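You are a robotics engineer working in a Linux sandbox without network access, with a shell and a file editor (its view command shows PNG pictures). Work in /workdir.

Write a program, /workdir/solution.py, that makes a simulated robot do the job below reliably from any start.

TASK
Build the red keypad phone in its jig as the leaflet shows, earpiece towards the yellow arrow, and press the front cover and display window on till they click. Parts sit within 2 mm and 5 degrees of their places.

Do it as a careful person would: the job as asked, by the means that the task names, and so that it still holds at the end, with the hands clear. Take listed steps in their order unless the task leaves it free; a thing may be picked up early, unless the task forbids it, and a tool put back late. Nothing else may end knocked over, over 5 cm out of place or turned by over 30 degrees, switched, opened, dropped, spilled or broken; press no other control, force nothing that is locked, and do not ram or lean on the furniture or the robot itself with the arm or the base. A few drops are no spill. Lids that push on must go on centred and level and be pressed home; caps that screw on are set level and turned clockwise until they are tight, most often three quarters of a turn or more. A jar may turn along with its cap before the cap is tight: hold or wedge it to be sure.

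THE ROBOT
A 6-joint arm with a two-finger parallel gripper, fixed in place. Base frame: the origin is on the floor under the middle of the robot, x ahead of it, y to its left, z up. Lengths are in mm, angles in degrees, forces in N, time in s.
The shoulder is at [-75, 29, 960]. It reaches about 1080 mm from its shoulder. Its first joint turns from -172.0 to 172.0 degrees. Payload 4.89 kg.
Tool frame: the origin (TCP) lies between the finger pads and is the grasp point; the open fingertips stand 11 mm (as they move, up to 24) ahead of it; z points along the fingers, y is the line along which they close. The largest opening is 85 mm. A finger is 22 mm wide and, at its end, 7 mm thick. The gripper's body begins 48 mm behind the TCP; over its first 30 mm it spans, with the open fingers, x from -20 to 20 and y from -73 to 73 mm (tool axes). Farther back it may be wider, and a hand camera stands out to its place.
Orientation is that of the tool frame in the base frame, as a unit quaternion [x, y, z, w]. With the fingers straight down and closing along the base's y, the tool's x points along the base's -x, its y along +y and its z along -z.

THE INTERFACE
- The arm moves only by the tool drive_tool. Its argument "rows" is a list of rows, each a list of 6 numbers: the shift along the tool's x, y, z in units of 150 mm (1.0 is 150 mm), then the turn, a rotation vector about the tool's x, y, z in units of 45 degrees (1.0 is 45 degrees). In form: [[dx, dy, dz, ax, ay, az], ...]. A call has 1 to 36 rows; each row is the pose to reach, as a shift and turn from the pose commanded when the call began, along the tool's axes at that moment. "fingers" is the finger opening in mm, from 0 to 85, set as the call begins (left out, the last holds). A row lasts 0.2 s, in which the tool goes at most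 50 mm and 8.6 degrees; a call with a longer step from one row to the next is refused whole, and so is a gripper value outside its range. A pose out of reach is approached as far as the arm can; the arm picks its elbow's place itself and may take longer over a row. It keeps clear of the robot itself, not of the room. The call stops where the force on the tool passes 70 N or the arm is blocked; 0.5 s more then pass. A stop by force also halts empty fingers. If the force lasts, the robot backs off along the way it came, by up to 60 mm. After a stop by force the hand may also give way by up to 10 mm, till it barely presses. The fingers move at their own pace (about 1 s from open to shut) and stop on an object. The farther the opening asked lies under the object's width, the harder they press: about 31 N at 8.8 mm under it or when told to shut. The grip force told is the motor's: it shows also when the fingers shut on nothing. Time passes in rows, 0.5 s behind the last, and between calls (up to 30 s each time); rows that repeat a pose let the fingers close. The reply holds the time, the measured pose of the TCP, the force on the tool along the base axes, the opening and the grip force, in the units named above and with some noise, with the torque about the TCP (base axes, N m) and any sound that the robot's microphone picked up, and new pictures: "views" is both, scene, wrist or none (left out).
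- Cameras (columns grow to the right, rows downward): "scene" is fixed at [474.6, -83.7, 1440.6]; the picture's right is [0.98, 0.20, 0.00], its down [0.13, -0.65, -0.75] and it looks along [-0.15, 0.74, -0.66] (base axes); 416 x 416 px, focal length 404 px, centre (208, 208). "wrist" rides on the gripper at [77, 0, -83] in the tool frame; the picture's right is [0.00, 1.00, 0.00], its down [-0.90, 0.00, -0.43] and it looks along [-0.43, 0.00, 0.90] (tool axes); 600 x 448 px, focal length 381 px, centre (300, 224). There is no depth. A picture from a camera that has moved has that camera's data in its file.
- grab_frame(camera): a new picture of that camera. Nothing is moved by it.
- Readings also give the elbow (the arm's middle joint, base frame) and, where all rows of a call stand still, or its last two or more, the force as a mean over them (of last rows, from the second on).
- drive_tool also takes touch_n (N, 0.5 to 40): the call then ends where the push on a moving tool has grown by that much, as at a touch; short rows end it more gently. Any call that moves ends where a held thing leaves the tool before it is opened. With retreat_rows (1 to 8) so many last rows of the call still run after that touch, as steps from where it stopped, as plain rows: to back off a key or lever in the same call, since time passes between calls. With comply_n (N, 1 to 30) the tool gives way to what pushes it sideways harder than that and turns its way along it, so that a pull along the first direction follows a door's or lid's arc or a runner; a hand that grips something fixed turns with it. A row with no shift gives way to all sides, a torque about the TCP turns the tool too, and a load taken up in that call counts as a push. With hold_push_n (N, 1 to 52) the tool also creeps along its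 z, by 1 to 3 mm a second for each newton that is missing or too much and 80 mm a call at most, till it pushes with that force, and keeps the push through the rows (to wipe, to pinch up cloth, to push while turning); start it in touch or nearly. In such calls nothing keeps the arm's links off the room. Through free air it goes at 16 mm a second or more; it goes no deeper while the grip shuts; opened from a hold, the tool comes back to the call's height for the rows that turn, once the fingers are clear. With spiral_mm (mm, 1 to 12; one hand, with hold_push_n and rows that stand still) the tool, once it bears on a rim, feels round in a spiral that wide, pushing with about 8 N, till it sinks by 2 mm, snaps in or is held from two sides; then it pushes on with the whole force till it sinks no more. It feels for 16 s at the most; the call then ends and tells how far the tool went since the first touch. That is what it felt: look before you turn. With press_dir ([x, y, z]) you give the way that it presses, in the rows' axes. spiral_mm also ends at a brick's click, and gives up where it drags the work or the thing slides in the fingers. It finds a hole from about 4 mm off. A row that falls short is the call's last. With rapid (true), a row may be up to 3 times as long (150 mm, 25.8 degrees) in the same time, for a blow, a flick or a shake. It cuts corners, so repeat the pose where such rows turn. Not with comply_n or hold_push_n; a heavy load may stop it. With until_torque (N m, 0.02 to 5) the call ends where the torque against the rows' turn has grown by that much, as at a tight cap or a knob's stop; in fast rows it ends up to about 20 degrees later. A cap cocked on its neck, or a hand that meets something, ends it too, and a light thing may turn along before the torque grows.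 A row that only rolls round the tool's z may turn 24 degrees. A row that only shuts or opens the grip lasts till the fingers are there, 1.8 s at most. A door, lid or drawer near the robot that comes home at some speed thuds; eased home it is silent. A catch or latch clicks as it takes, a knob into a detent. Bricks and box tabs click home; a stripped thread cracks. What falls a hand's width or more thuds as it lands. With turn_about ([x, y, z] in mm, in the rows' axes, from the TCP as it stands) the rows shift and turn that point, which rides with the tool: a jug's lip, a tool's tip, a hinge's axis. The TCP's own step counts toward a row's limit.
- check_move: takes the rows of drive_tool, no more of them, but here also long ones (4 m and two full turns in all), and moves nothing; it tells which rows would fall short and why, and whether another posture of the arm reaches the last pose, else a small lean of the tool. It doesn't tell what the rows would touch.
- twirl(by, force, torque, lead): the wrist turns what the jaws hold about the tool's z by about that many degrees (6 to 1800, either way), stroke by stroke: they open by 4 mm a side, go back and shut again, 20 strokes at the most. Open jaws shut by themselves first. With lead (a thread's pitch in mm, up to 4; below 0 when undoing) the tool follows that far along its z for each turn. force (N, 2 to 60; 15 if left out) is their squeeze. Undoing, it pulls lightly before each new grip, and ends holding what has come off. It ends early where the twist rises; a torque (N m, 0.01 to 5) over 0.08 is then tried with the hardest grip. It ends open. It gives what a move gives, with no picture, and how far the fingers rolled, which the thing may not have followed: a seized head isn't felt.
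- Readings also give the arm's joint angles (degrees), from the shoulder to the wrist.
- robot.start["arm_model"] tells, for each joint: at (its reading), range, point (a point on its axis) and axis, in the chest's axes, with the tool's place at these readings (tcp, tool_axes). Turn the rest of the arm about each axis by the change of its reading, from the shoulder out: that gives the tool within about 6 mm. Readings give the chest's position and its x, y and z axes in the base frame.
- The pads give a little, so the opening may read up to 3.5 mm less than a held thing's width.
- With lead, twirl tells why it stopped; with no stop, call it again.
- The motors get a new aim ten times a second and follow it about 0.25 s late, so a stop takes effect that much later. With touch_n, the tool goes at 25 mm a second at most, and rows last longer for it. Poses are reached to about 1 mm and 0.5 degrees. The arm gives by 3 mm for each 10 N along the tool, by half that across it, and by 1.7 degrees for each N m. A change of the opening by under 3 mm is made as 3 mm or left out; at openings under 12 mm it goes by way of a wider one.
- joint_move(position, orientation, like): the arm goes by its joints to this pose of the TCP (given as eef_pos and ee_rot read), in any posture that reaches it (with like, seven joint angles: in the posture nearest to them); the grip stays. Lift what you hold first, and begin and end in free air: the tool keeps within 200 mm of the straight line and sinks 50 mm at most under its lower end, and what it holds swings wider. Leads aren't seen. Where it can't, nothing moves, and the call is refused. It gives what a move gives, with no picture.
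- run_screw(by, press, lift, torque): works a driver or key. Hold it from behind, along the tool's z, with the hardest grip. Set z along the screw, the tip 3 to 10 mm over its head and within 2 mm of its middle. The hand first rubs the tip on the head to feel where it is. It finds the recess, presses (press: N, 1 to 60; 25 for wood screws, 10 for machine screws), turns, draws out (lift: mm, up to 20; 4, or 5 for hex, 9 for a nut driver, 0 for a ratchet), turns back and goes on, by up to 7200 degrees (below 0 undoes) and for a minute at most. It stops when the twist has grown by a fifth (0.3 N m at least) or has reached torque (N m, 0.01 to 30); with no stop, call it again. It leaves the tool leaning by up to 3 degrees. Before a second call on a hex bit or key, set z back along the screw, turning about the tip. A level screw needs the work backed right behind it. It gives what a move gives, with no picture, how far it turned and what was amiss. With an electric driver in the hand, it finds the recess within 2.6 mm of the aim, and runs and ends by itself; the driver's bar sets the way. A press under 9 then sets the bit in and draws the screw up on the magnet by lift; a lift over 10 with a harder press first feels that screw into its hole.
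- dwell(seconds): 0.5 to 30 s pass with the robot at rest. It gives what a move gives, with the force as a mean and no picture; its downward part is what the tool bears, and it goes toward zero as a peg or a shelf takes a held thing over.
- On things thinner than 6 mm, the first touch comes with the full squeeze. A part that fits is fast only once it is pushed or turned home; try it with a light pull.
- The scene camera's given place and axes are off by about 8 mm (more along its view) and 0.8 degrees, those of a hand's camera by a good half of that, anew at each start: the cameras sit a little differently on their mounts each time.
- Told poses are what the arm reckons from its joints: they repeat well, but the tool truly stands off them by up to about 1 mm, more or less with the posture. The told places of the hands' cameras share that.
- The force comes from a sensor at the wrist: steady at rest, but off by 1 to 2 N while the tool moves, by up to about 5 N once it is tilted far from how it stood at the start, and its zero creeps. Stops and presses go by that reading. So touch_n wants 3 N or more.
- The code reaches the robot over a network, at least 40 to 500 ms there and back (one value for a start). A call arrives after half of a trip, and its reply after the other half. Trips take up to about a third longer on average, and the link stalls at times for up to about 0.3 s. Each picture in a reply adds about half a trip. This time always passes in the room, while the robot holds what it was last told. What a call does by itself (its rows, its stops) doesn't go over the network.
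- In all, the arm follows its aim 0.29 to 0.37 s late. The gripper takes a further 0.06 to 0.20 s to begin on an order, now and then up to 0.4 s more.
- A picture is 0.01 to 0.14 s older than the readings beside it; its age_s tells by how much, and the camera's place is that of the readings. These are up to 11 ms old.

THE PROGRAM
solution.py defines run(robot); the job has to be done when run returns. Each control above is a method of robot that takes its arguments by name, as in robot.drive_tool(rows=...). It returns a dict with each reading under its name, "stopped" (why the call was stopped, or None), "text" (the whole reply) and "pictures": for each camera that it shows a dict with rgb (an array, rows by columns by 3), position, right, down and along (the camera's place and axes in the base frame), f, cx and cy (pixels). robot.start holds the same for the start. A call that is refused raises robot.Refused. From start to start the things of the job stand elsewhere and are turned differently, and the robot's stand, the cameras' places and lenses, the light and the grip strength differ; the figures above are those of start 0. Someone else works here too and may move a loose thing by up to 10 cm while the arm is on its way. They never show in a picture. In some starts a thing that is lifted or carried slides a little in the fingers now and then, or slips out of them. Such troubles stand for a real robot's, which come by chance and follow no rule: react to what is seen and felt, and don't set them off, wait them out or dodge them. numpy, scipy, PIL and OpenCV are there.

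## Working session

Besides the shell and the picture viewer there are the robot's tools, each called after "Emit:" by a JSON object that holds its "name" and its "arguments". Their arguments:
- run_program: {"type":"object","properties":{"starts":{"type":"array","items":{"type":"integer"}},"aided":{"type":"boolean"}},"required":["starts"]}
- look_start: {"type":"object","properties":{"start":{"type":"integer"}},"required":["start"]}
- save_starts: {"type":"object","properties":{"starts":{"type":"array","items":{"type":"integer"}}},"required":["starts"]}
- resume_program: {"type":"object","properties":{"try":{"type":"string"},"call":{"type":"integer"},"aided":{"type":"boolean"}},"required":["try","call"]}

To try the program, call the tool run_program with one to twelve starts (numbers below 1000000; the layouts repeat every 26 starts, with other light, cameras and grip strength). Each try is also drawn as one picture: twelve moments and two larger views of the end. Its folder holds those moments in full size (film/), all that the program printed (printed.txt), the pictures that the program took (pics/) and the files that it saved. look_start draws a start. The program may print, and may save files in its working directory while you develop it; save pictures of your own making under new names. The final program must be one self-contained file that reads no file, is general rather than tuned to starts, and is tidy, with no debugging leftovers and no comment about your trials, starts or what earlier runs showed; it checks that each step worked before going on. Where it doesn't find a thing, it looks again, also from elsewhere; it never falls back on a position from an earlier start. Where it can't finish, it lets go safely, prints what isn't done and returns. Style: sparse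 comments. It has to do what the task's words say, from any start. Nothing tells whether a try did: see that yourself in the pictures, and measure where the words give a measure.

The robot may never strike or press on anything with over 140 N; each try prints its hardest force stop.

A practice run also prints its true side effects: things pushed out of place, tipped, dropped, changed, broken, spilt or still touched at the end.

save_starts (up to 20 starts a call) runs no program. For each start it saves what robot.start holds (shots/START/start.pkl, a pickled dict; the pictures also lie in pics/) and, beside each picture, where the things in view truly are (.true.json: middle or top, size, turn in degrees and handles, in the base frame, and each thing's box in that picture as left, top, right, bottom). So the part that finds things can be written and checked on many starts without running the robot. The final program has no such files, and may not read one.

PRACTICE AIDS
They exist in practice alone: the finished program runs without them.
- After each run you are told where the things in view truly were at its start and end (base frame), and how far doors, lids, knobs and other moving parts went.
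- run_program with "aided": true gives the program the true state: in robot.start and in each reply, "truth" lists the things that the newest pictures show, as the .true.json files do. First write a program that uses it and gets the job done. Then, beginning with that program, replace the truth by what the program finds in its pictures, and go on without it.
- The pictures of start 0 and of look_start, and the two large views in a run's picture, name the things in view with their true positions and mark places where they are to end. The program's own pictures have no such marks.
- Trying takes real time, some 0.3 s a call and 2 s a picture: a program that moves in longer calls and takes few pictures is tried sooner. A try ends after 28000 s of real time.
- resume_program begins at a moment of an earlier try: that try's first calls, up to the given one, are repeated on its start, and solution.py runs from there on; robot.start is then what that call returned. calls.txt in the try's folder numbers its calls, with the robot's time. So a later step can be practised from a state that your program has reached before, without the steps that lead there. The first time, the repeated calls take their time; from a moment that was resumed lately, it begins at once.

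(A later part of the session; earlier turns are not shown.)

```bash
cd /workdir && wc -l dev/p*.py dev/dbg.py && cat dev/p1_models.py
```

```text
  326 dev/p1_models.py
  253 dev/p2_vision.py
  153 dev/p3_hand.py
  500 dev/p4_job.py
   41 dev/dbg.py
 1273 total
"""Builds the keypad phone in its jig, guided by the wrist camera."""
from collections import namedtuple

import cv2
import numpy as np
from scipy.optimize import least_squares
from scipy.spatial.transform import Rotation

# ---------------------------------------------------------------- geometry


def frame(x=0.0, y=0.0, z=0.0, yaw=0.0):
    return rigid((x, y, z), (0, 0, yaw))


def rigid(shift=(0, 0, 0), turn=(0, 0, 0)):
    pose = np.eye(4)
    pose[:3, :3] = Rotation.from_rotvec(turn, degrees=True).as_matrix()
    pose[:3, 3] = shift
    return pose


def inverse(pose):
    out = np.eye(4)
    out[:3, :3] = pose[:3, :3].T
    out[:3, 3] = -pose[:3, :3].T @ pose[:3, 3]
    return out


def place(pose, points):
    return np.asarray(points, float) @ pose[:3, :3].T + pose[:3, 3]


def shifted(pose, shift):
    return rigid(shift) @ pose


def twist(pose):
    """Shift (mm) and rotation vector (degrees) of a pose."""
    return np.r_[pose[:3, 3], Rotation.from_matrix(pose[:3, :3]).as_rotvec(degrees=True)]


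def adjoint(pose):
    """Carries a small twist from a pose's own axes to its parent's."""
    axes = pose[:3, :3]
    return np.block([[axes, np.radians(np.cross(pose[:3, 3], axes.T).T)], [np.zeros((3, 3)), axes]])


def yaw_of(pose):
    return np.degrees(np.arctan2(pose[1, 0], pose[0, 0]))


def tilt_of(pose):
    return np.degrees(np.arccos(np.clip(pose[2, 2], -1, 1)))


def wrap(angle):
    return (angle + 180.0) % 360.0 - 180.0


def norm(vector):
    return float(np.linalg.norm(vector))


def rect(width, length, x=0.0, y=0.0, radius=0.0):
    points = []
    for k, (sx, sy) in enumerate(((1, 1), (-1, 1), (-1, -1), (1, -1))):
        for a in np.radians(90 * k + np.linspace(0, 90, 6 if radius else 1)):
            points.append((x + sx * (width / 2 - radius) + radius * np.cos(a),
                           y + sy * (length / 2 - radius) + radius * np.sin(a)))
    return np.array(points)


def disc(radius, x=0.0, y=0.0, sides=24):
    a = np.linspace(0, 2 * np.pi, sides, endpoint=False)
    return np.c_[x + radius * np.cos(a), y + radius * np.sin(a)]


# ------------------------------------------------------------------ models

COLOURS = dict(red=(170, 50, 48), green=(48, 120, 66), orange=(205, 105, 36), blue=(48, 88, 165),
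               yellow=(215, 165, 45), white=(215, 213, 212), silver=(165, 162, 158), dark=(48, 48, 50),
               glass=(50, 53, 58))
BRIGHTNESS = dict(white=(150, 255), silver=(115, 255), dark=(0, 75), glass=(0, 135))


class Model:
    """A thing as edges, convex blocks and coloured patches; origin mid-bottom, y to the earpiece."""

    def __init__(self, name, size, period=360):
        self.name, self.size, self.period = name, np.array(size, float), period
        self.ends, self.steps, self.upper, self.rims, self.blocks, self.patches = [], [], [], [], [], []

    def edge(self, outline, z, step=(0, 0, 0), upper=True, closed=True, rim=False):
        """step is the change of colour from the right of the edge to its left, where it is known."""
        corners = np.c_[outline, np.full(len(outline), z)]
        for a, b in list(zip(corners, np.roll(corners, -1, 0)))[:None if closed else -1]:
            cuts = np.linspace(a, b, int(np.ceil(norm(b - a) / (2.5 + self.size.max() / 40))) + 1)
            for piece in zip(cuts, cuts[1:]):
                self.ends.append(piece)
                self.steps.append(np.array(step) / max(norm(step), 1e-9))
                self.upper.append(upper)
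                self.rims.append(rim)

    def wall(self, outline, low, high, step):
        """A side coloured like its top: it shows its foot where it faces the camera, else its rim."""
        self.edge(outline, low, step, upper=False)
        self.edge(outline, high, step, rim=True)

    def block(self, outline, low, high):
        side = np.roll(outline, -1, 0) - outline
        out = np.c_[side[:, 1], -side[:, 0]] / np.linalg.norm(side, axis=1, keepdims=True)
        normals = np.r_[np.c_[out, np.zeros(len(out))], [[0, 0, 1], [0, 0, -1]]]
        self.blocks.append((normals, np.r_[(out * outline).sum(1), high, -low], outline))

    def patch(self, outline, z, colour, on=None):
        self.patches.append((outline, z, colour))
        if on:
            self.edge(outline, z, np.subtract(COLOURS[colour], COLOURS[on]))

    def body(self, outline, low, high, colour, bevel=0.0):
        self.block(outline, low + bevel, high - bevel)
        self.patch(outline, high, colour)
        self.edge(outline, high - bevel)
        self.edge(outline, low + bevel, upper=False)

    def fence(self, width, length, x, y, low, high, thick):
        for s in (-1, 1):
            self.block(rect(thick, length, x + s * (width - thick) / 2, y), low, high)
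            self.block(rect(width, thick, x, y + s * (length - thick) / 2), low, high)

    def finish(self):
        self.ends, self.steps, self.upper, self.rims = map(np.array, (self.ends, self.steps, self.upper, self.rims))
        scale = 4
        half = np.ceil(self.size[:2] / 2 + 2)
        index = np.full((2 * scale * half[::-1]).astype(int), 255, np.uint8)
        for k, (outline, _, colour) in enumerate(self.patches):
            cv2.fillPoly(index, [np.round((outline + half) * scale).astype(np.int32)], k if colour else 255)
        spots, self.tints = [], []
        for tint in COLOURS:
            mask = np.isin(index, [k for k, p in enumerate(self.patches) if p[2] == tint])
            rows, cols = np.nonzero(cv2.erode(mask.astype(np.uint8), np.ones((3, 3))))
            count = min(len(rows), int(np.clip(len(rows) ** 0.5 / 5, 4, 30)))
            for i in np.random.default_rng(0).choice(len(rows), count, replace=False):
                spots.append((cols[i] / scale - half[0], rows[i] / scale - half[1],
                              self.patches[index[rows[i], cols[i]]][1]))
                self.tints.append(tint)
        self.spots = np.array(spots)
        return self


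ARROW = np.array([(-11, 72.5), (11, 72.5), (0, 82.5)])


def jig_model():
    m = Model('jig', (99, 169, 4))
    m.block(rect(99, 169), -12, -0.55)
    m.patch(rect(99, 169, radius=6), 0, 'white')
    m.edge(rect(99.3, 169.3, radius=6), -0.55)
    darker = np.subtract(COLOURS['dark'], COLOURS['white'])
    for sx in (-1, 1):
        for sy in (-1, 1):
            for w, l, x, y in ((8, 30, 31.5, 56.5), (15.3, 8, 19.85, 67.5)):
                m.block(rect(w - 0.4, l - 0.4, sx * x, sy * y), 0, 2.5)
                m.patch(rect(w, l, sx * x, sy * y), 2, 'dark')
            m.block(rect(5.6, 29.8, sx * 32.6, sy * 56.5), 0, 4.7)
            m.block(rect(17.6, 5.6, sx * 21, sy * 68.6), 0, 4.7)
            for z, line in ((0, ((35.4, 71.3), (12.2, 71.3), (12.2, 63.6), (27.6, 63.6), (27.6, 41.6),
                                 (35.4, 41.6), (35.4, 71.3))),
                            (4.7, ((29.8, 41.6), (35.4, 41.6), (35.4, 71.4), (12.2, 71.4), (12.2, 65.8)))):
                m.edge((np.array(line) * (sx, sy))[::sx * sy], z, darker, closed=False, rim=z > 0)
    m.patch(ARROW, 1.5, 'yellow')
    return m.finish()


def shell_model():
    m = Model('back shell', (54, 126, 8))
    m.patch(rect(54, 126, radius=9), 4, 'red')
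    m.edge(rect(53.9, 125.9, radius=9), 7.7)
    m.edge(rect(53.7, 125.8, radius=9), 0.25, upper=False)
    m.edge(rect(49.7, 121.7, radius=6.85), 7.9, (-1, -0.3, -0.3))
    m.block(rect(53.6, 125.7, radius=9), 0, 2)
    m.fence(53.6, 125.7, 0, 0, 0, 7.7, 1.95)
    for w, l, x, y in ((36, 52, 0, -14), (26, 11, 5, -51), (9, 16, 14, 29)):
        m.fence(w + 3.7, l + 3.7, x, y, 2, 4.7, 1.5)
        m.edge(rect(w + 3.7, l + 3.7, x, y), 4.7)
    m.edge(disc(11.85, -9, 29), 4.7)
    m.block(disc(11.85, -9, 29, 12), 2, 4.4)
    for r, x, y in ((2, 18, 50), (2, 22.2, -34), (3, -17, 52), (3, -17, -52)):
        m.block(disc(r, x, y, 8), 2, 8)
        m.edge(disc(r, x, y, 10), 8, (1, 0.3, 0.3))
    for y in (-52, 52):
        m.block(disc(1.4, -17, y, 6), 8, 13)
    return m.finish()


def battery_model():
    m = Model('battery', (36, 52, 5.4))
    m.body(rect(36, 51.7, 0, -0.15), 0, 5.4, 'white', 0.1)
    m.patch(rect(34.8, 4.7, 0, 23.3), 5.4, 'dark')
    m.edge(np.array([(-17, 20.6), (3, 20.6)]), 5.4, (-1, -1, -1), closed=False)
    for x in (5, 9, 13):
        m.patch(rect(2.4, 4, x, 23.4), 5.4, None)
    return m.finish()


def aerial_model():
    m = Model('aerial block', (26, 11, 5.4), 180)
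    m.body(rect(25.8, 11), 0, 5.5, 'orange', 0.3)
    for x in range(-10, 11, 4):
        m.patch(rect(1.7, 8, x), 5.55, None)
        m.edge(rect(1.7, 8, x), 5.55)
    return m.finish()


def speaker_model():
    m = Model('loudspeaker', (20, 20, 5.4), 0)
    m.block(disc(10), 0, 5.4)
    m.edge(disc(10), 0, upper=False)
    m.patch(disc(9.3), 5.5, 'silver', 'dark')
    m.patch(disc(7.6), 5.5, 'dark', 'silver')
    return m.finish()


def motor_model():
    m = Model('shaker motor', (9, 16, 5.4), 180)
    m.body(rect(8.9, 15.8), 0, 5.5, 'blue', 0.3)
    m.patch(rect(4.8, 10), 5.55, 'silver', 'blue')
    return m.finish()


def board_model():
    m = Model('circuit board', (48, 119, 4))
    m.body(rect(48, 119, radius=6), 0, 1.5, 'green')
    m.patch(rect(45.7, 47.7, 0, -23.5), 2.5, 'white')
    for w, l, x, y, tint in ((42, 44, 0, -23.5, 'white'), (38, 40, 0, 23.5, 'silver'), (15.6, 8, 2.1, 52.4, 'dark')):
        m.fence(w + 3.7, l + 3.7, x, y, 1.5, 4, 1.5)
        m.wall(rect(w + 3.7, l + 3.7, x, y), 1.5, 4, np.subtract(COLOURS[tint], COLOURS['green']))
    m.patch(rect(19.3, 11.7, 2.1, 52.4), 4, None)
    for row in range(5):
        for x in (-13, 0, 13):
            m.edge(disc(3.05, x, -39.4 + 8.05 * row, 8), 1.6, (-1, -1, -1))
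    return m.finish()


def display_model():
    m = Model('display', (38, 40, 4))
    m.body(rect(37.8, 39.9), 0, 4, 'silver', 0.05)
    m.patch(rect(34.9, 33.2, 0, 2.05), 4.15, 'glass', 'silver')
    m.patch(rect(23.9, 3.9, 0, -17.55), 4.15, 'orange', 'silver')
    return m.finish()


def earpiece_model():
    m = Model('earpiece', (16, 8, 4), 180)
    m.body(rect(15.5, 7.8), 0, 4, 'silver', 0.15)
    m.patch(rect(11.9, 3.95), 4.25, 'dark', 'silver')
    return m.finish()


def keys_model():
    m = Model('key mat', (42, 44, 7.6))
    m.block(rect(41.4, 43.6), 0, 1.8)
    m.edge(rect(41.7, 43.8), 1.8)
    m.edge(rect(41.4, 43.8), 0, upper=False)
    m.block(rect(38.4, 40.4), 1.8, 7.2)
    m.edge(np.array([(-19.2, 13), (-19.2, -20.3), (19.2, -20.3), (19.2, 13)]), 1.8, (-1, -1, -1), False, False)
    for row in range(5):
        for x, top in ((-13.2, 'green'), (0, None), (13.2, 'red')):
            key = rect(12, 7.15, x, -16.7 + 8.35 * row)
            m.patch(key, 7.2, top if row == 4 else 'dark')
            if row == 4:
                m.edge(key[:2], 7.2, closed=False)
            else:
                m.patch(rect(5, 7, *key.mean(0)), 7.2, None)
            for side in np.flatnonzero((row < 4, x >= 0, row > 0, x <= 0)):
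                m.edge(np.roll(key, -side, 0)[:2], 7.2, (1, 1, 1), closed=False)
    return m.finish()


def cover_model():
    m = Model('front cover', (54, 126, 8.7))
    m.patch(rect(54, 126, radius=9), 8.7, 'red')
    m.edge(rect(54.1, 126.1, radius=9), 8.5)
    m.edge(rect(53.6, 125.8, radius=9), 0.2, upper=False)
    m.fence(53.6, 125.8, 0, 0, 0.2, 8.5, 2)
    for w, l, x, y in ((54, 21.2, 0, 52.4), (54, 7.5, 0, 1.4), (54, 18.4, 0, -53.8),
                       (6.9, 126, 23.55, 0), (6.9, 126, -23.55, 0)):
        m.block(rect(w, l, x, y), 7.1, 8.5)
    for opening in (rect(34.4, 36.6, 0, 23.5), rect(40.2, 42.2, 0, -23.5)):
        m.patch(opening, 8.7, None)
        m.edge(opening, 8.55)
        m.edge(opening, 7.1, upper=False)
    m.patch(rect(14, 2, 0, 52.4), 8.7, None)
    m.edge(rect(14, 2, 0, 52.4), 8.7, (-1, 0, 0))
    m.patch(rect(32, 8, 0, -53), 8.7, None)
    return m.finish()


def window_model():
    m = Model('display window', (40, 42, 3), 180)
    m.fence(40, 42, 0, 0, 1.6, 3, 3.5)
    m.patch(rect(40, 42, radius=1.5), 3, 'dark')
    m.patch(rect(33, 35), 3, None)
    m.edge(rect(40, 42, radius=1.5), 3)
    m.edge(rect(40, 42, radius=1.5), 1.6, upper=False)
    m.edge(rect(33, 34.9), 3.1)
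    return m.finish()


def finger_reach(opening):
    """How far the fingertips stand ahead of the TCP; they swing on 57 mm links."""
    return np.sqrt(57.15 ** 2 - (opening / 2 - 5) ** 2) - 32.75


def finger_model(opening):
    m = Model('fingers', (22, 85, 60))
    tip = finger_reach(opening)
    for s in (-1, 1):
        m.block(rect(22.6, 7.6, 0, s * (opening / 2 + 3.5)), tip - 38, tip)
        m.block(rect(18, 13, 0, s * (opening / 2 + 9)), tip - 40, tip - 9)
        m.block(rect(30, 26, 0, s * (opening / 2 + 13)), tip - 70, tip - 33)
        m.block(rect(40, 60, 0, s * (opening / 2 + 42)), tip - 90, tip - 45)
    return m
```

```bash
cd /workdir && cat dev/p2_vision.py dev/p3_hand.py
```

```text
# ------------------------------------------------------------------ vision

CAMERA_ON_TOOL = rigid((76.9, 0, -83.1), (0, -25.47, 0)) @ frame(yaw=90)
Fit = namedtuple('Fit', 'pose support colour seen stiffness')
FREE = (30, 30, 30, 30, 30, 30)


class View:
    """A picture with its camera's pose; told is that pose before the mount's correction."""

    def __init__(self, picture, mount=np.eye(4), opening=None):
        axes = np.c_[picture['right'], picture['down'], picture['along']]
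        self.told = rigid(picture['position'], Rotation.from_matrix(axes).as_rotvec(degrees=True))
        self.camera = self.told @ mount
        self.tool = self.told @ inverse(CAMERA_ON_TOOL)
        self.fingers = [] if opening is None else [finger_model(opening)]
        self.rgb = picture['rgb'].astype(np.float32)
        self.f, self.centre = picture['f'], np.array([picture['cx'], picture['cy']]) - 0.5

    def project(self, points):
        local = place(inverse(self.camera), points)
        return self.f * local[..., :2] / np.maximum(local[..., 2:], 1.0) + self.centre

    def ground(self, pixels, z):
        rays = np.c_[(np.asarray(pixels) - self.centre) / self.f, np.ones(len(pixels))] @ self.camera[:3, :3].T
        return self.camera[:3, 3] + rays * (z - self.camera[2, 3]) / np.minimum(rays[:, 2:], -0.2)

    def sample(self, pixels, image=None, how=cv2.INTER_CUBIC):
        grid = pixels.reshape(-1, pixels.shape[-2], 2).astype(np.float32)
        out = cv2.remap(self.rgb if image is None else image, grid, None, how, borderMode=cv2.BORDER_REPLICATE)
        return out.reshape(*pixels.shape[:-1], -1)

    def inside(self, pixels, margin=3):
        return ((pixels > margin) & (pixels < np.array(self.rgb.shape[1::-1]) - 1 - margin)).all(-1)

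    def visible(self, points, things):
        free = self.inside(self.project(points))
        for model, pose in things + [(fingers, self.tool) for fingers in self.fingers]:
            start = place(inverse(pose), points)
            ray = place(inverse(pose), self.camera[:3, 3]) - start
            for normals, limits, _ in model.blocks:
                rate = ray @ normals.T
                rate[np.abs(rate) < 1e-9] = 1e-9
                cross = (limits - 0.04 - start @ normals.T) / rate
                enter = np.where(rate < 0, cross, 0).max(1).clip(0)
                free &= enter >= np.where(rate > 0, cross, 1).min(1)
        return free


def likeness(rgb, tint):
    """How well colours match a named one, from 0 to 1."""
    def hue(colour):
        log = np.log(np.maximum(colour, 0) + 10.0)
        return log[..., 0] - log[..., 1], log[..., 2] - log[..., 1]
    (a, b), (a0, b0) = hue(rgb), hue(np.array(COLOURS[tint], np.float32))
    light = rgb.mean(-1)
    amiss = np.log((light.clip(*BRIGHTNESS.get(tint, (45, 175))) + 25) / (light.clip(0) + 25))
    return np.exp(-0.5 * (((a - a0) ** 2 + (b - b0) ** 2) / (0.15 + 0.22 * np.hypot(a0, b0)) ** 2 + (amiss / 0.2) ** 2))


def edge_field(rgb, blur):
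    """Edge strength from 0 to 1 as a vector at twice the angle of the edge's normal."""
    image = cv2.GaussianBlur(np.sqrt(np.maximum(rgb, 0) + 8.0), (0, 0), blur)
    gx, gy = cv2.Sobel(image, -1, 1, 0, scale=0.125), cv2.Sobel(image, -1, 0, 1, scale=0.125)
    field = np.dstack([(gx * gx - gy * gy).sum(2), 2 * (gx * gy).sum(2)])
    return field / (np.linalg.norm(field, axis=2, keepdims=True) + (0.22 / blur) ** 2)


def search(model, view, z, count=3, around=None, radius=np.inf):
    """Best level poses of a model that lies with its bottom at height z, as (score, pose)."""
    top = z + model.ends[model.upper, 0, 2].mean()
    height = view.camera[2, 3] - top
    step = max(model.size.max() / 80, 0.5, 0.8 * height / view.f)
    rows, cols = view.rgb.shape[:2]
    corners = view.ground([(0, 0), (cols, 0), (0, rows), (cols, rows)], top)[:, :2]
    reach = norm(model.size[:2]) / 2
    middle = view.ground([view.centre], top)[0, :2] if around is None else np.asarray(around)[:2]
    radius = min(radius, 0.85 * height)
    low, high = np.maximum(corners.min(0), middle - radius), np.minimum(corners.max(0), middle + radius)
    if (high - low < 2 * step).any():
        return []
    pad = int(reach / step) + 2
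    xs, ys = (np.arange(-pad, int((b - a) / step) + pad) * step + a for a, b in zip(low, high))
    ground = np.dstack([*np.meshgrid(xs, ys), np.full((len(ys), len(xs)), top)])
    pixels = view.project(ground)
    source = cv2.GaussianBlur(view.rgb, (0, 0), max(0.3, 0.4 * step * view.f / height))
    flat = view.sample(pixels, source, cv2.INTER_LINEAR)
    coarse = ground[::4, ::4]
    seen = view.visible(coarse.reshape(-1, 3), []).reshape(coarse.shape[:2]).astype(np.uint8)
    seen = cv2.erode(np.kron(seen, np.ones((4, 4), np.uint8))[:len(ys), :len(xs)], np.ones((5, 5))) > 0
    field = edge_field(flat, 0.8)
    edges = [np.where(seen, cv2.dilate(field @ np.float32([np.cos(a), np.sin(a)]), np.ones((2, 2))), np.float32(0.3))
             for a in np.arange(12) * np.pi / 6]
    tints = {t: np.where(seen, likeness(flat, t), 0.3).astype(np.float32) for t in set(model.tints)}
    ends = model.ends[model.upper][:, :, :2]
    length = np.linalg.norm(ends[:, 1] - ends[:, 0], axis=1)
    ends = ends[np.searchsorted(np.cumsum(length), (np.arange(70) + 0.5) / 70 * length.sum())]
    bearing = np.degrees(np.arctan2(*(ends[:, 1] - ends[:, 0]).T[::-1])) + 90
    turns = np.arange(0, model.period or 1, np.degrees(1.8 * step / reach))
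    shape = (len(ys) - 2 * pad, len(xs) - 2 * pad)
    best, best_turn = np.zeros(shape, np.float32), np.zeros(shape, np.float32)

    def mean_at(maps, points, turn):
        total = np.zeros(shape, np.float32)
        for image, (i, j) in zip(maps, np.round(points @ frame(yaw=turn)[:2, :2].T / step).astype(int) + pad):
            total += image[j:j + shape[0], i:i + shape[1]]
        return total / len(points)

    for turn in turns:
        score = mean_at([edges[k] for k in np.round((bearing + turn) / 15).astype(int) % 12], ends.mean(1), turn)
        score *= mean_at([tints[t] for t in model.tints], model.spots[:, :2], turn)
        best_turn[score > best] = turn
        best = np.maximum(best, score)
    found = []
    for _ in range(count):
        j, i = np.unravel_index(best.argmax(), shape)
        found.append((float(best[j, i]), frame(xs[i + pad], ys[j + pad], z, best_turn[j, i])))
        cv2.circle(best, (int(i), int(j)), int(model.size[:2].min() / 2 / step), 0, -1)
    return found


def seek(model, view, heights, **where):
    found = [hit for z in heights for hit in search(model, view, z, 1, **where)]
    return max(found, key=lambda hit: hit[0], default=(0.0, None))


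def distinct(hits, apart):
    """The poses of the hits, best first, without those close to a better one."""
    poses = []
    for _, pose in sorted(hits, key=lambda hit: -hit[0]):
        if all(norm(pose[:2, 3] - other[:2, 3]) > apart for other in poses):
            poses.append(pose)
    return poses


def clear_edges(model, pose, view, others):
    """Which edge pieces a view shows, and a weight that is low where another edge runs close by."""
    ends = place(pose, model.ends)
    things = [(model, pose)] + others
    faces = (np.cross(ends[:, 1] - ends[:, 0], pose[:3, 2]) * (view.camera[:3, 3] - ends[:, 0])).sum(1) > 0
    shown = np.flatnonzero(~(faces & model.rims) & view.visible(ends[:, 0] * 0.85 + ends[:, 1] * 0.15, things)
                           & view.visible(ends[:, 0] * 0.15 + ends[:, 1] * 0.85, things))
    pixels = view.project(ends[shown])
    run = pixels[:, 1] - pixels[:, 0]
    length = np.linalg.norm(run, axis=1) + 1e-9
    run /= length[:, None]
    gap = pixels.mean(1)[None] - pixels.mean(1)[:, None]
    along = np.abs((gap * run[:, None]).sum(2))
    across = np.abs(gap[..., 0] * run[:, None, 1] - gap[..., 1] * run[:, None, 0])
    close = (np.abs(run @ run.T) > 0.95) & (along < 0.55 * length[:, None]) & (across > 0.4) & (across < 2.5)
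    return shown, np.minimum(length, 10) / 10 * np.where(close.any(1), 0.25, 1.0)


def measure(model, pose, view, shown, reach):
    """Per edge piece: how a twist of the pose moves it in the picture, and offsets and merits of edges nearby."""
    ends = place(pose, model.ends[shown])
    pixels = view.project(ends)
    run = pixels[:, 1] - pixels[:, 0]
    normal = np.c_[run[:, 1], -run[:, 0]] / (np.linalg.norm(run, axis=1, keepdims=True) + 1e-9)
    offsets = np.arange(-reach - 1.5, reach + 1.6, 0.5)
    along = pixels[:, :1] + np.linspace(0.12, 0.88, 5)[:, None] * run[:, None]
    profile = view.sample(along[:, :, None] + offsets[:, None] * normal[:, None, None]).mean(1)
    slope = (profile[:, 3:-1] - profile[:, 1:-3]) * 0.5 + (profile[:, 4:] - profile[:, :-4]) * 0.25
    steps = model.steps[shown]
    contrast = np.where(steps.any(1)[:, None], (slope * steps[:, None]).sum(2), np.linalg.norm(slope, axis=2))
    left, mid, right = contrast[:, :-2], contrast[:, 1:-1], contrast[:, 2:]
    offsets = offsets[3:-3] + (0.25 * (right - left) / np.maximum(2 * mid - left - right, 1e-6)).clip(-0.3, 0.3)
    mid = np.where((mid > left) & (mid >= right) & (mid > 2.5), mid, 0)
    merit = mid / (mid + 6 + 0.15 * mid.max(1, keepdims=True))
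    strongest = np.argsort(-merit, axis=1)[:, :2 + int(reach) // 2]
    points = ends.mean(1)
    local = place(inverse(view.camera), points)
    gradient = np.c_[normal, -(normal * local[:, :2]).sum(1) / local[:, 2]] * view.f / local[:, 2:]
    gradient = gradient @ view.camera[:3, :3].T
    rows = np.c_[gradient @ pose[:3, :3], np.radians(np.cross(points - pose[:3, 3], gradient)) @ pose[:3, :3]]
    return rows, np.take_along_axis(offsets, strongest, 1), np.take_along_axis(merit, strongest, 1)


def settle(rows, offsets, merits, prior, pull, starts):
    """From each starting twist, matches pieces to edges and solves, in turn; gives the best twist and its support."""
    steps = starts
    outer = (rows[:, :, None] * rows[:, None]).reshape(-1, 36)
    for scale in (2.0, 1.5, 1.1, 0.8, 0.7, 0.7)[0 if len(starts) > 1 else 2:]:
        gaps = (offsets[None] - (steps @ rows.T)[..., None]).astype(np.float32)
        closeness = merits.astype(np.float32) * np.exp(-0.5 * (gaps / scale) ** 2)
        pick = closeness.argmax(2)[..., None]
        weight = np.take_along_axis(closeness, pick, 2)[..., 0] / 0.5 ** 2
        gap = np.take_along_axis(gaps, pick, 2)[..., 0]
        stiffness = (weight @ outer).reshape(-1, 6, 6) + np.diag(prior)
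        steps = steps + np.linalg.solve(stiffness, ((weight * gap) @ rows + prior * (pull - steps))[..., None])[..., 0]
    best = np.argmax(weight.sum(1) * 0.7 ** 2 - 0.5 * (prior * (steps - pull) ** 2).sum(1))
    return steps[best], weight[best] * 0.5 ** 2, stiffness[best]


def fit(model, pose, views, slack, others=(), reach=2.0, anchor=None):
    """Lays a model's edges on those in the views, up to reach (mm) away; slack ties it to the anchor pose."""
    anchor = pose if anchor is None else anchor
    slack = np.array(slack, float)
    scale = max(view.f / norm(view.camera[:3, 3] - pose[:3, 3]) for view in views)
    arm = np.radians(norm(model.size[:2]) / 2)
    spread = np.minimum(2 * slack, reach * np.array([1, 1, 1, 0.4 / arm, 0.4 / arm, 0.6 / arm]))
    random = np.random.default_rng(0)
    for share, tries in ((1, 250), (0.35, 30), (0, 1), (0, 1)):
        shown = [(view, *clear_edges(model, pose, view, list(others))) for view in views]
        shown = [entry for entry in shown if len(entry[1]) > 3]
        if not shown:
            return Fit(pose, 0.0, 0.0, 0.0, np.eye(6))
        pixels = round(2.5 + 1.2 * share * reach * scale)
        rows, offsets, merits = map(
            np.concatenate, zip(*[measure(model, pose, view, pieces, pixels) for view, pieces, _ in shown]))
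        weight = np.concatenate([entry[2] for entry in shown])
        starts = random.uniform(-1, 1, (tries, 6)) * spread * share
        starts[0] = 0
        step, agreement, stiffness = settle(rows, offsets, merits * weight[:, None], slack ** -2,
                                            twist(inverse(pose) @ anchor), starts)
        pose = pose @ rigid(step[:3], step[3:])
    seen = sum(model.upper[entry[1]].sum() for entry in shown) / model.upper.sum() / len(views)
    return Fit(pose, agreement.sum() / weight.sum(), colour_match(model, pose, views, others), seen, stiffness)


def colour_match(model, pose, views, others=()):
    spots, tints, scores = place(pose, model.spots), np.array(model.tints), []
    for view in views:
        shown = view.visible(spots, list(others))
        colours = view.sample(view.project(spots)[None])[0]
        for tint in set(tints[shown]):
            scores.extend(likeness(colours[shown & (tints == tint)], tint))
    return float(np.mean(scores)) if scores else 0.0


def calibrate(sightings, height):
    """The wrist camera's offset from its told place and the pose of a level model at a known height."""
    first = sightings[0][1].pose
    measured = []
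    for view, seen in sightings:
        to_camera = inverse(view.camera) @ seen.pose
        wobble = adjoint(inverse(to_camera))
        spread = np.linalg.inv(seen.stiffness) + wobble @ np.diag((0.12 ** 2,) * 3 + (0.02 ** 2,) * 3) @ wobble.T
        measured.append((view.told, to_camera, np.linalg.cholesky(np.linalg.inv(spread)).T))

    def unpack(x):
        return rigid(x[:3], x[3:6]), frame(*first[:3, 3], yaw_of(first)) @ rigid(x[6:9], x[9:])

    def residuals(x):
        offset, where = unpack(x)
        return np.concatenate([scale @ twist(inverse(told @ offset @ to_camera) @ where)
                               for told, to_camera, scale in measured]
                              + [x[:3] / 6, x[3:6], x[9:11] / 0.1, [(where[2, 3] - height) / 0.1]])

    solution = least_squares(residuals, np.zeros(12), loss='soft_l1', f_scale=2.0)
    return *unpack(solution.x), float(np.sqrt(np.mean(solution.fun ** 2)))


# ------------------------------------------------------------------ motion

FINGERS_DOWN = rigid(turn=(180, 0, 0))
ARM_SPAN, WRIST_ASIDE, WRIST_AHEAD, WRIST_TO_TCP, WRIST_RANGE = 809.0, 133.5, 100.0, 242.0, 168.0


class Trouble(Exception):
    """A step did not work."""


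class Slip(Trouble):
    """The held part has left the fingers."""


def tool_pose(position, yaw, lean=0.0, roll=0.0):
    """Fingers down with the tool's x along yaw; a lean of 25 degrees points the camera straight down."""
    return frame(*position, yaw) @ FINGERS_DOWN @ rigid(turn=(roll, 0, 0)) @ rigid(turn=(0, lean, 0))


def turned_about(point, turn):
    return rigid(point, turn) @ rigid(-np.asarray(point))


def tilt_and_yaw(tool):
    """A tool's orientation as a yaw followed by a tilt (rotation vector) about a level axis."""
    axis = np.cross((0, 0, -1), tool[:3, 2])
    tilt = axis / max(norm(axis), 1e-9) * (180 - tilt_of(tool))
    return tilt, yaw_of(rigid(turn=-tilt) @ tool)


class Hand:
    """Moves the tool through poses in the base frame and keeps track of what was commanded."""

    def __init__(self, robot):
        self.robot = robot
        self.mount = np.eye(4)
        self.holding = False
        self.base = np.add(robot.start['arm_model']['point'][0], robot.start['chest position'])
        self.note(robot.start)
        self.aim = self.pose

    def note(self, reading):
        self.reading = reading
        self.pose = rigid(reading['eef_pos'], Rotation.from_quat(reading['ee_rot']).as_rotvec(degrees=True))
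        self.opening = reading['width']

    def posture(self, pose):
        """How far the arm must stretch for a pose, and the last joint's angle."""
        wrist = pose[:3, 3] - WRIST_TO_TCP * pose[:3, 2] - self.base
        bearing = np.arctan2(wrist[1], wrist[0]) - np.arcsin(min(1.0, WRIST_ASIDE / norm(wrist[:2])))
        across = np.array([-np.sin(bearing), np.cos(bearing), 0])
        ahead = np.cross(pose[:3, 2], across)
        ahead /= norm(ahead)
        return (norm(wrist - WRIST_ASIDE * across - WRIST_AHEAD * ahead),
                np.degrees(np.arctan2(ahead @ pose[:3, 1], -ahead @ pose[:3, 0])))

    def reaches(self, pose):
        stretch, wrist = self.posture(pose)
        return stretch < ARM_SPAN and abs(wrist) < WRIST_RANGE

    def within_reach(self, pose, pivot=None):
        """The pose, swung about a point towards the robot as far as it takes to be reached."""
        pivot = place(pose, (0, 0, 22)) if pivot is None else pivot
        outward = (pivot - self.base) * (1, 1, 0)
        axis = np.cross(outward / norm(outward), (0, 0, 1))
        for swing in range(0, 50, 2):
            for spin in (0, 15, -15, 30, -30):
                swung = turned_about(pivot, swing * axis) @ turned_about(pivot, (0, 0, spin)) @ pose
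                if self.reaches(swung):
                    return swung
                if self.posture(swung)[0] >= ARM_SPAN:
                    break
        raise Trouble('a place is out of reach')

    def path(self, start, goal, pace):
        """Poses a row apart, eased at both ends, turning the way round that the wrist allows."""
        (tilt, yaw), (last_tilt, last_yaw) = tilt_and_yaw(start), tilt_and_yaw(goal)
        turn = wrap(last_yaw - yaw)
        turn += 360 * round((self.posture(start)[1] - self.posture(goal)[1] - turn) / 360)
        rows = max(norm(goal[:3, 3] - start[:3, 3]) / pace, np.hypot(turn, norm(last_tilt - tilt)) / 7.5)
        speed = np.ones(int(np.ceil(rows + 1e-9)))
        if len(speed) > 2:
            speed = np.r_[0.5, speed[1:], 0.5]
        return [rigid(start[:3, 3] + t * (goal[:3, 3] - start[:3, 3]), tilt + t * (last_tilt - tilt))
                @ tool_pose((0, 0, 0), yaw + t * turn) for t in np.cumsum(speed) / speed.sum()]

    def move(self, *goals, pace=40.0, rest=0, **options):
        """Goes through the goals in short rows; gives the reason if the arm was stopped."""
        poses = []
        for goal in goals:
            poses += self.path(poses[-1] if poses else self.aim, goal, pace)
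        poses += poses[-1:] * rest
        while poses:
            part, poses = poses[:20], poses[20:]
            rows = [(twist(inverse(self.aim) @ p) / (150, 150, 150, 45, 45, 45)).tolist() for p in part]
            self.note(self.robot.drive_tool(rows=rows, **options))
            line, self.aim = [self.aim] + part, part[-1]
            if self.reading['stopped']:
                line = np.array([p[:3, 3] for p in line])
                line = np.linspace(line[:-1], line[1:], 40).reshape(-1, 3)
                nearest = line[np.linalg.norm(line - self.pose[:3, 3], axis=1).argmin()]
                self.aim = shifted(self.aim, nearest - self.aim[:3, 3])
                self.resync(2.5, 1.0)
                if 'changed by' not in self.reading['stopped']: log('  stop:', self.reading['stopped'][:90], ps(self.pose), self.reading['ft_force'])  #D
            if self.holding and (self.reading['grip_force'] < 3 or 'left the tool' in (self.reading['stopped'] or '')):
                self.holding = False
                raise Slip('it slipped out of the fingers')
            if self.reading['stopped']:
                return self.reading['stopped']
        return None

    def resync(self, shift, turn, share=0.0):
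        """Takes the measured pose as the commanded one where the two have come apart."""
        off = twist(inverse(self.aim) @ self.pose)
        apart = norm(off[:3]) > shift or norm(off[3:]) > turn
        if apart: log('  resync', off)  #D
        self.aim = self.pose if apart else self.aim @ rigid(share * off[:3], share * off[3:])
        return apart

    def travel(self, *goals, rest=1, **options):
        """A move through free air that has to arrive."""
        for _ in range(3):
            stopped = self.move(*goals, rest=rest, **options)
            if stopped and 'left the tool' not in stopped:
                raise Trouble('the arm was stopped: ' + stopped)
            if not stopped and not self.resync(2.0, 0.8, 0.25):
                return
            goals = goals[-1:]
        if norm(self.pose[:3, 3] - goals[-1][:3, 3]) > 5:
            raise Trouble('the arm fell short of a pose')

    def rise(self, height, **options):
        self.travel(self.within_reach(shifted(self.aim, (0, 0, height))), **options)

    def lower(self, distance, force=3.5, pace=1.5):
        """Straight down by so much, or until a touch; tells whether it touched."""
        return self.move(shifted(self.aim, (0, 0, -distance)), pace=pace, rest=1, touch_n=force) is not None

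    def grip(self, width):
        self.move(self.aim, rest=1, fingers=width - 2.8)
        self.holding = self.reading['grip_force'] > 4 and self.opening > width - 1.5
        return self.holding

    def let_go(self):
        self.holding = False
        self.move(self.aim, rest=1, fingers=min(self.opening + 4, 85))
        self.rise(16, pace=6)

    def look(self):
        picture = self.robot.grab_frame(camera='wrist')['pictures']['wrist']
        return View(picture, self.mount, self.opening)
```

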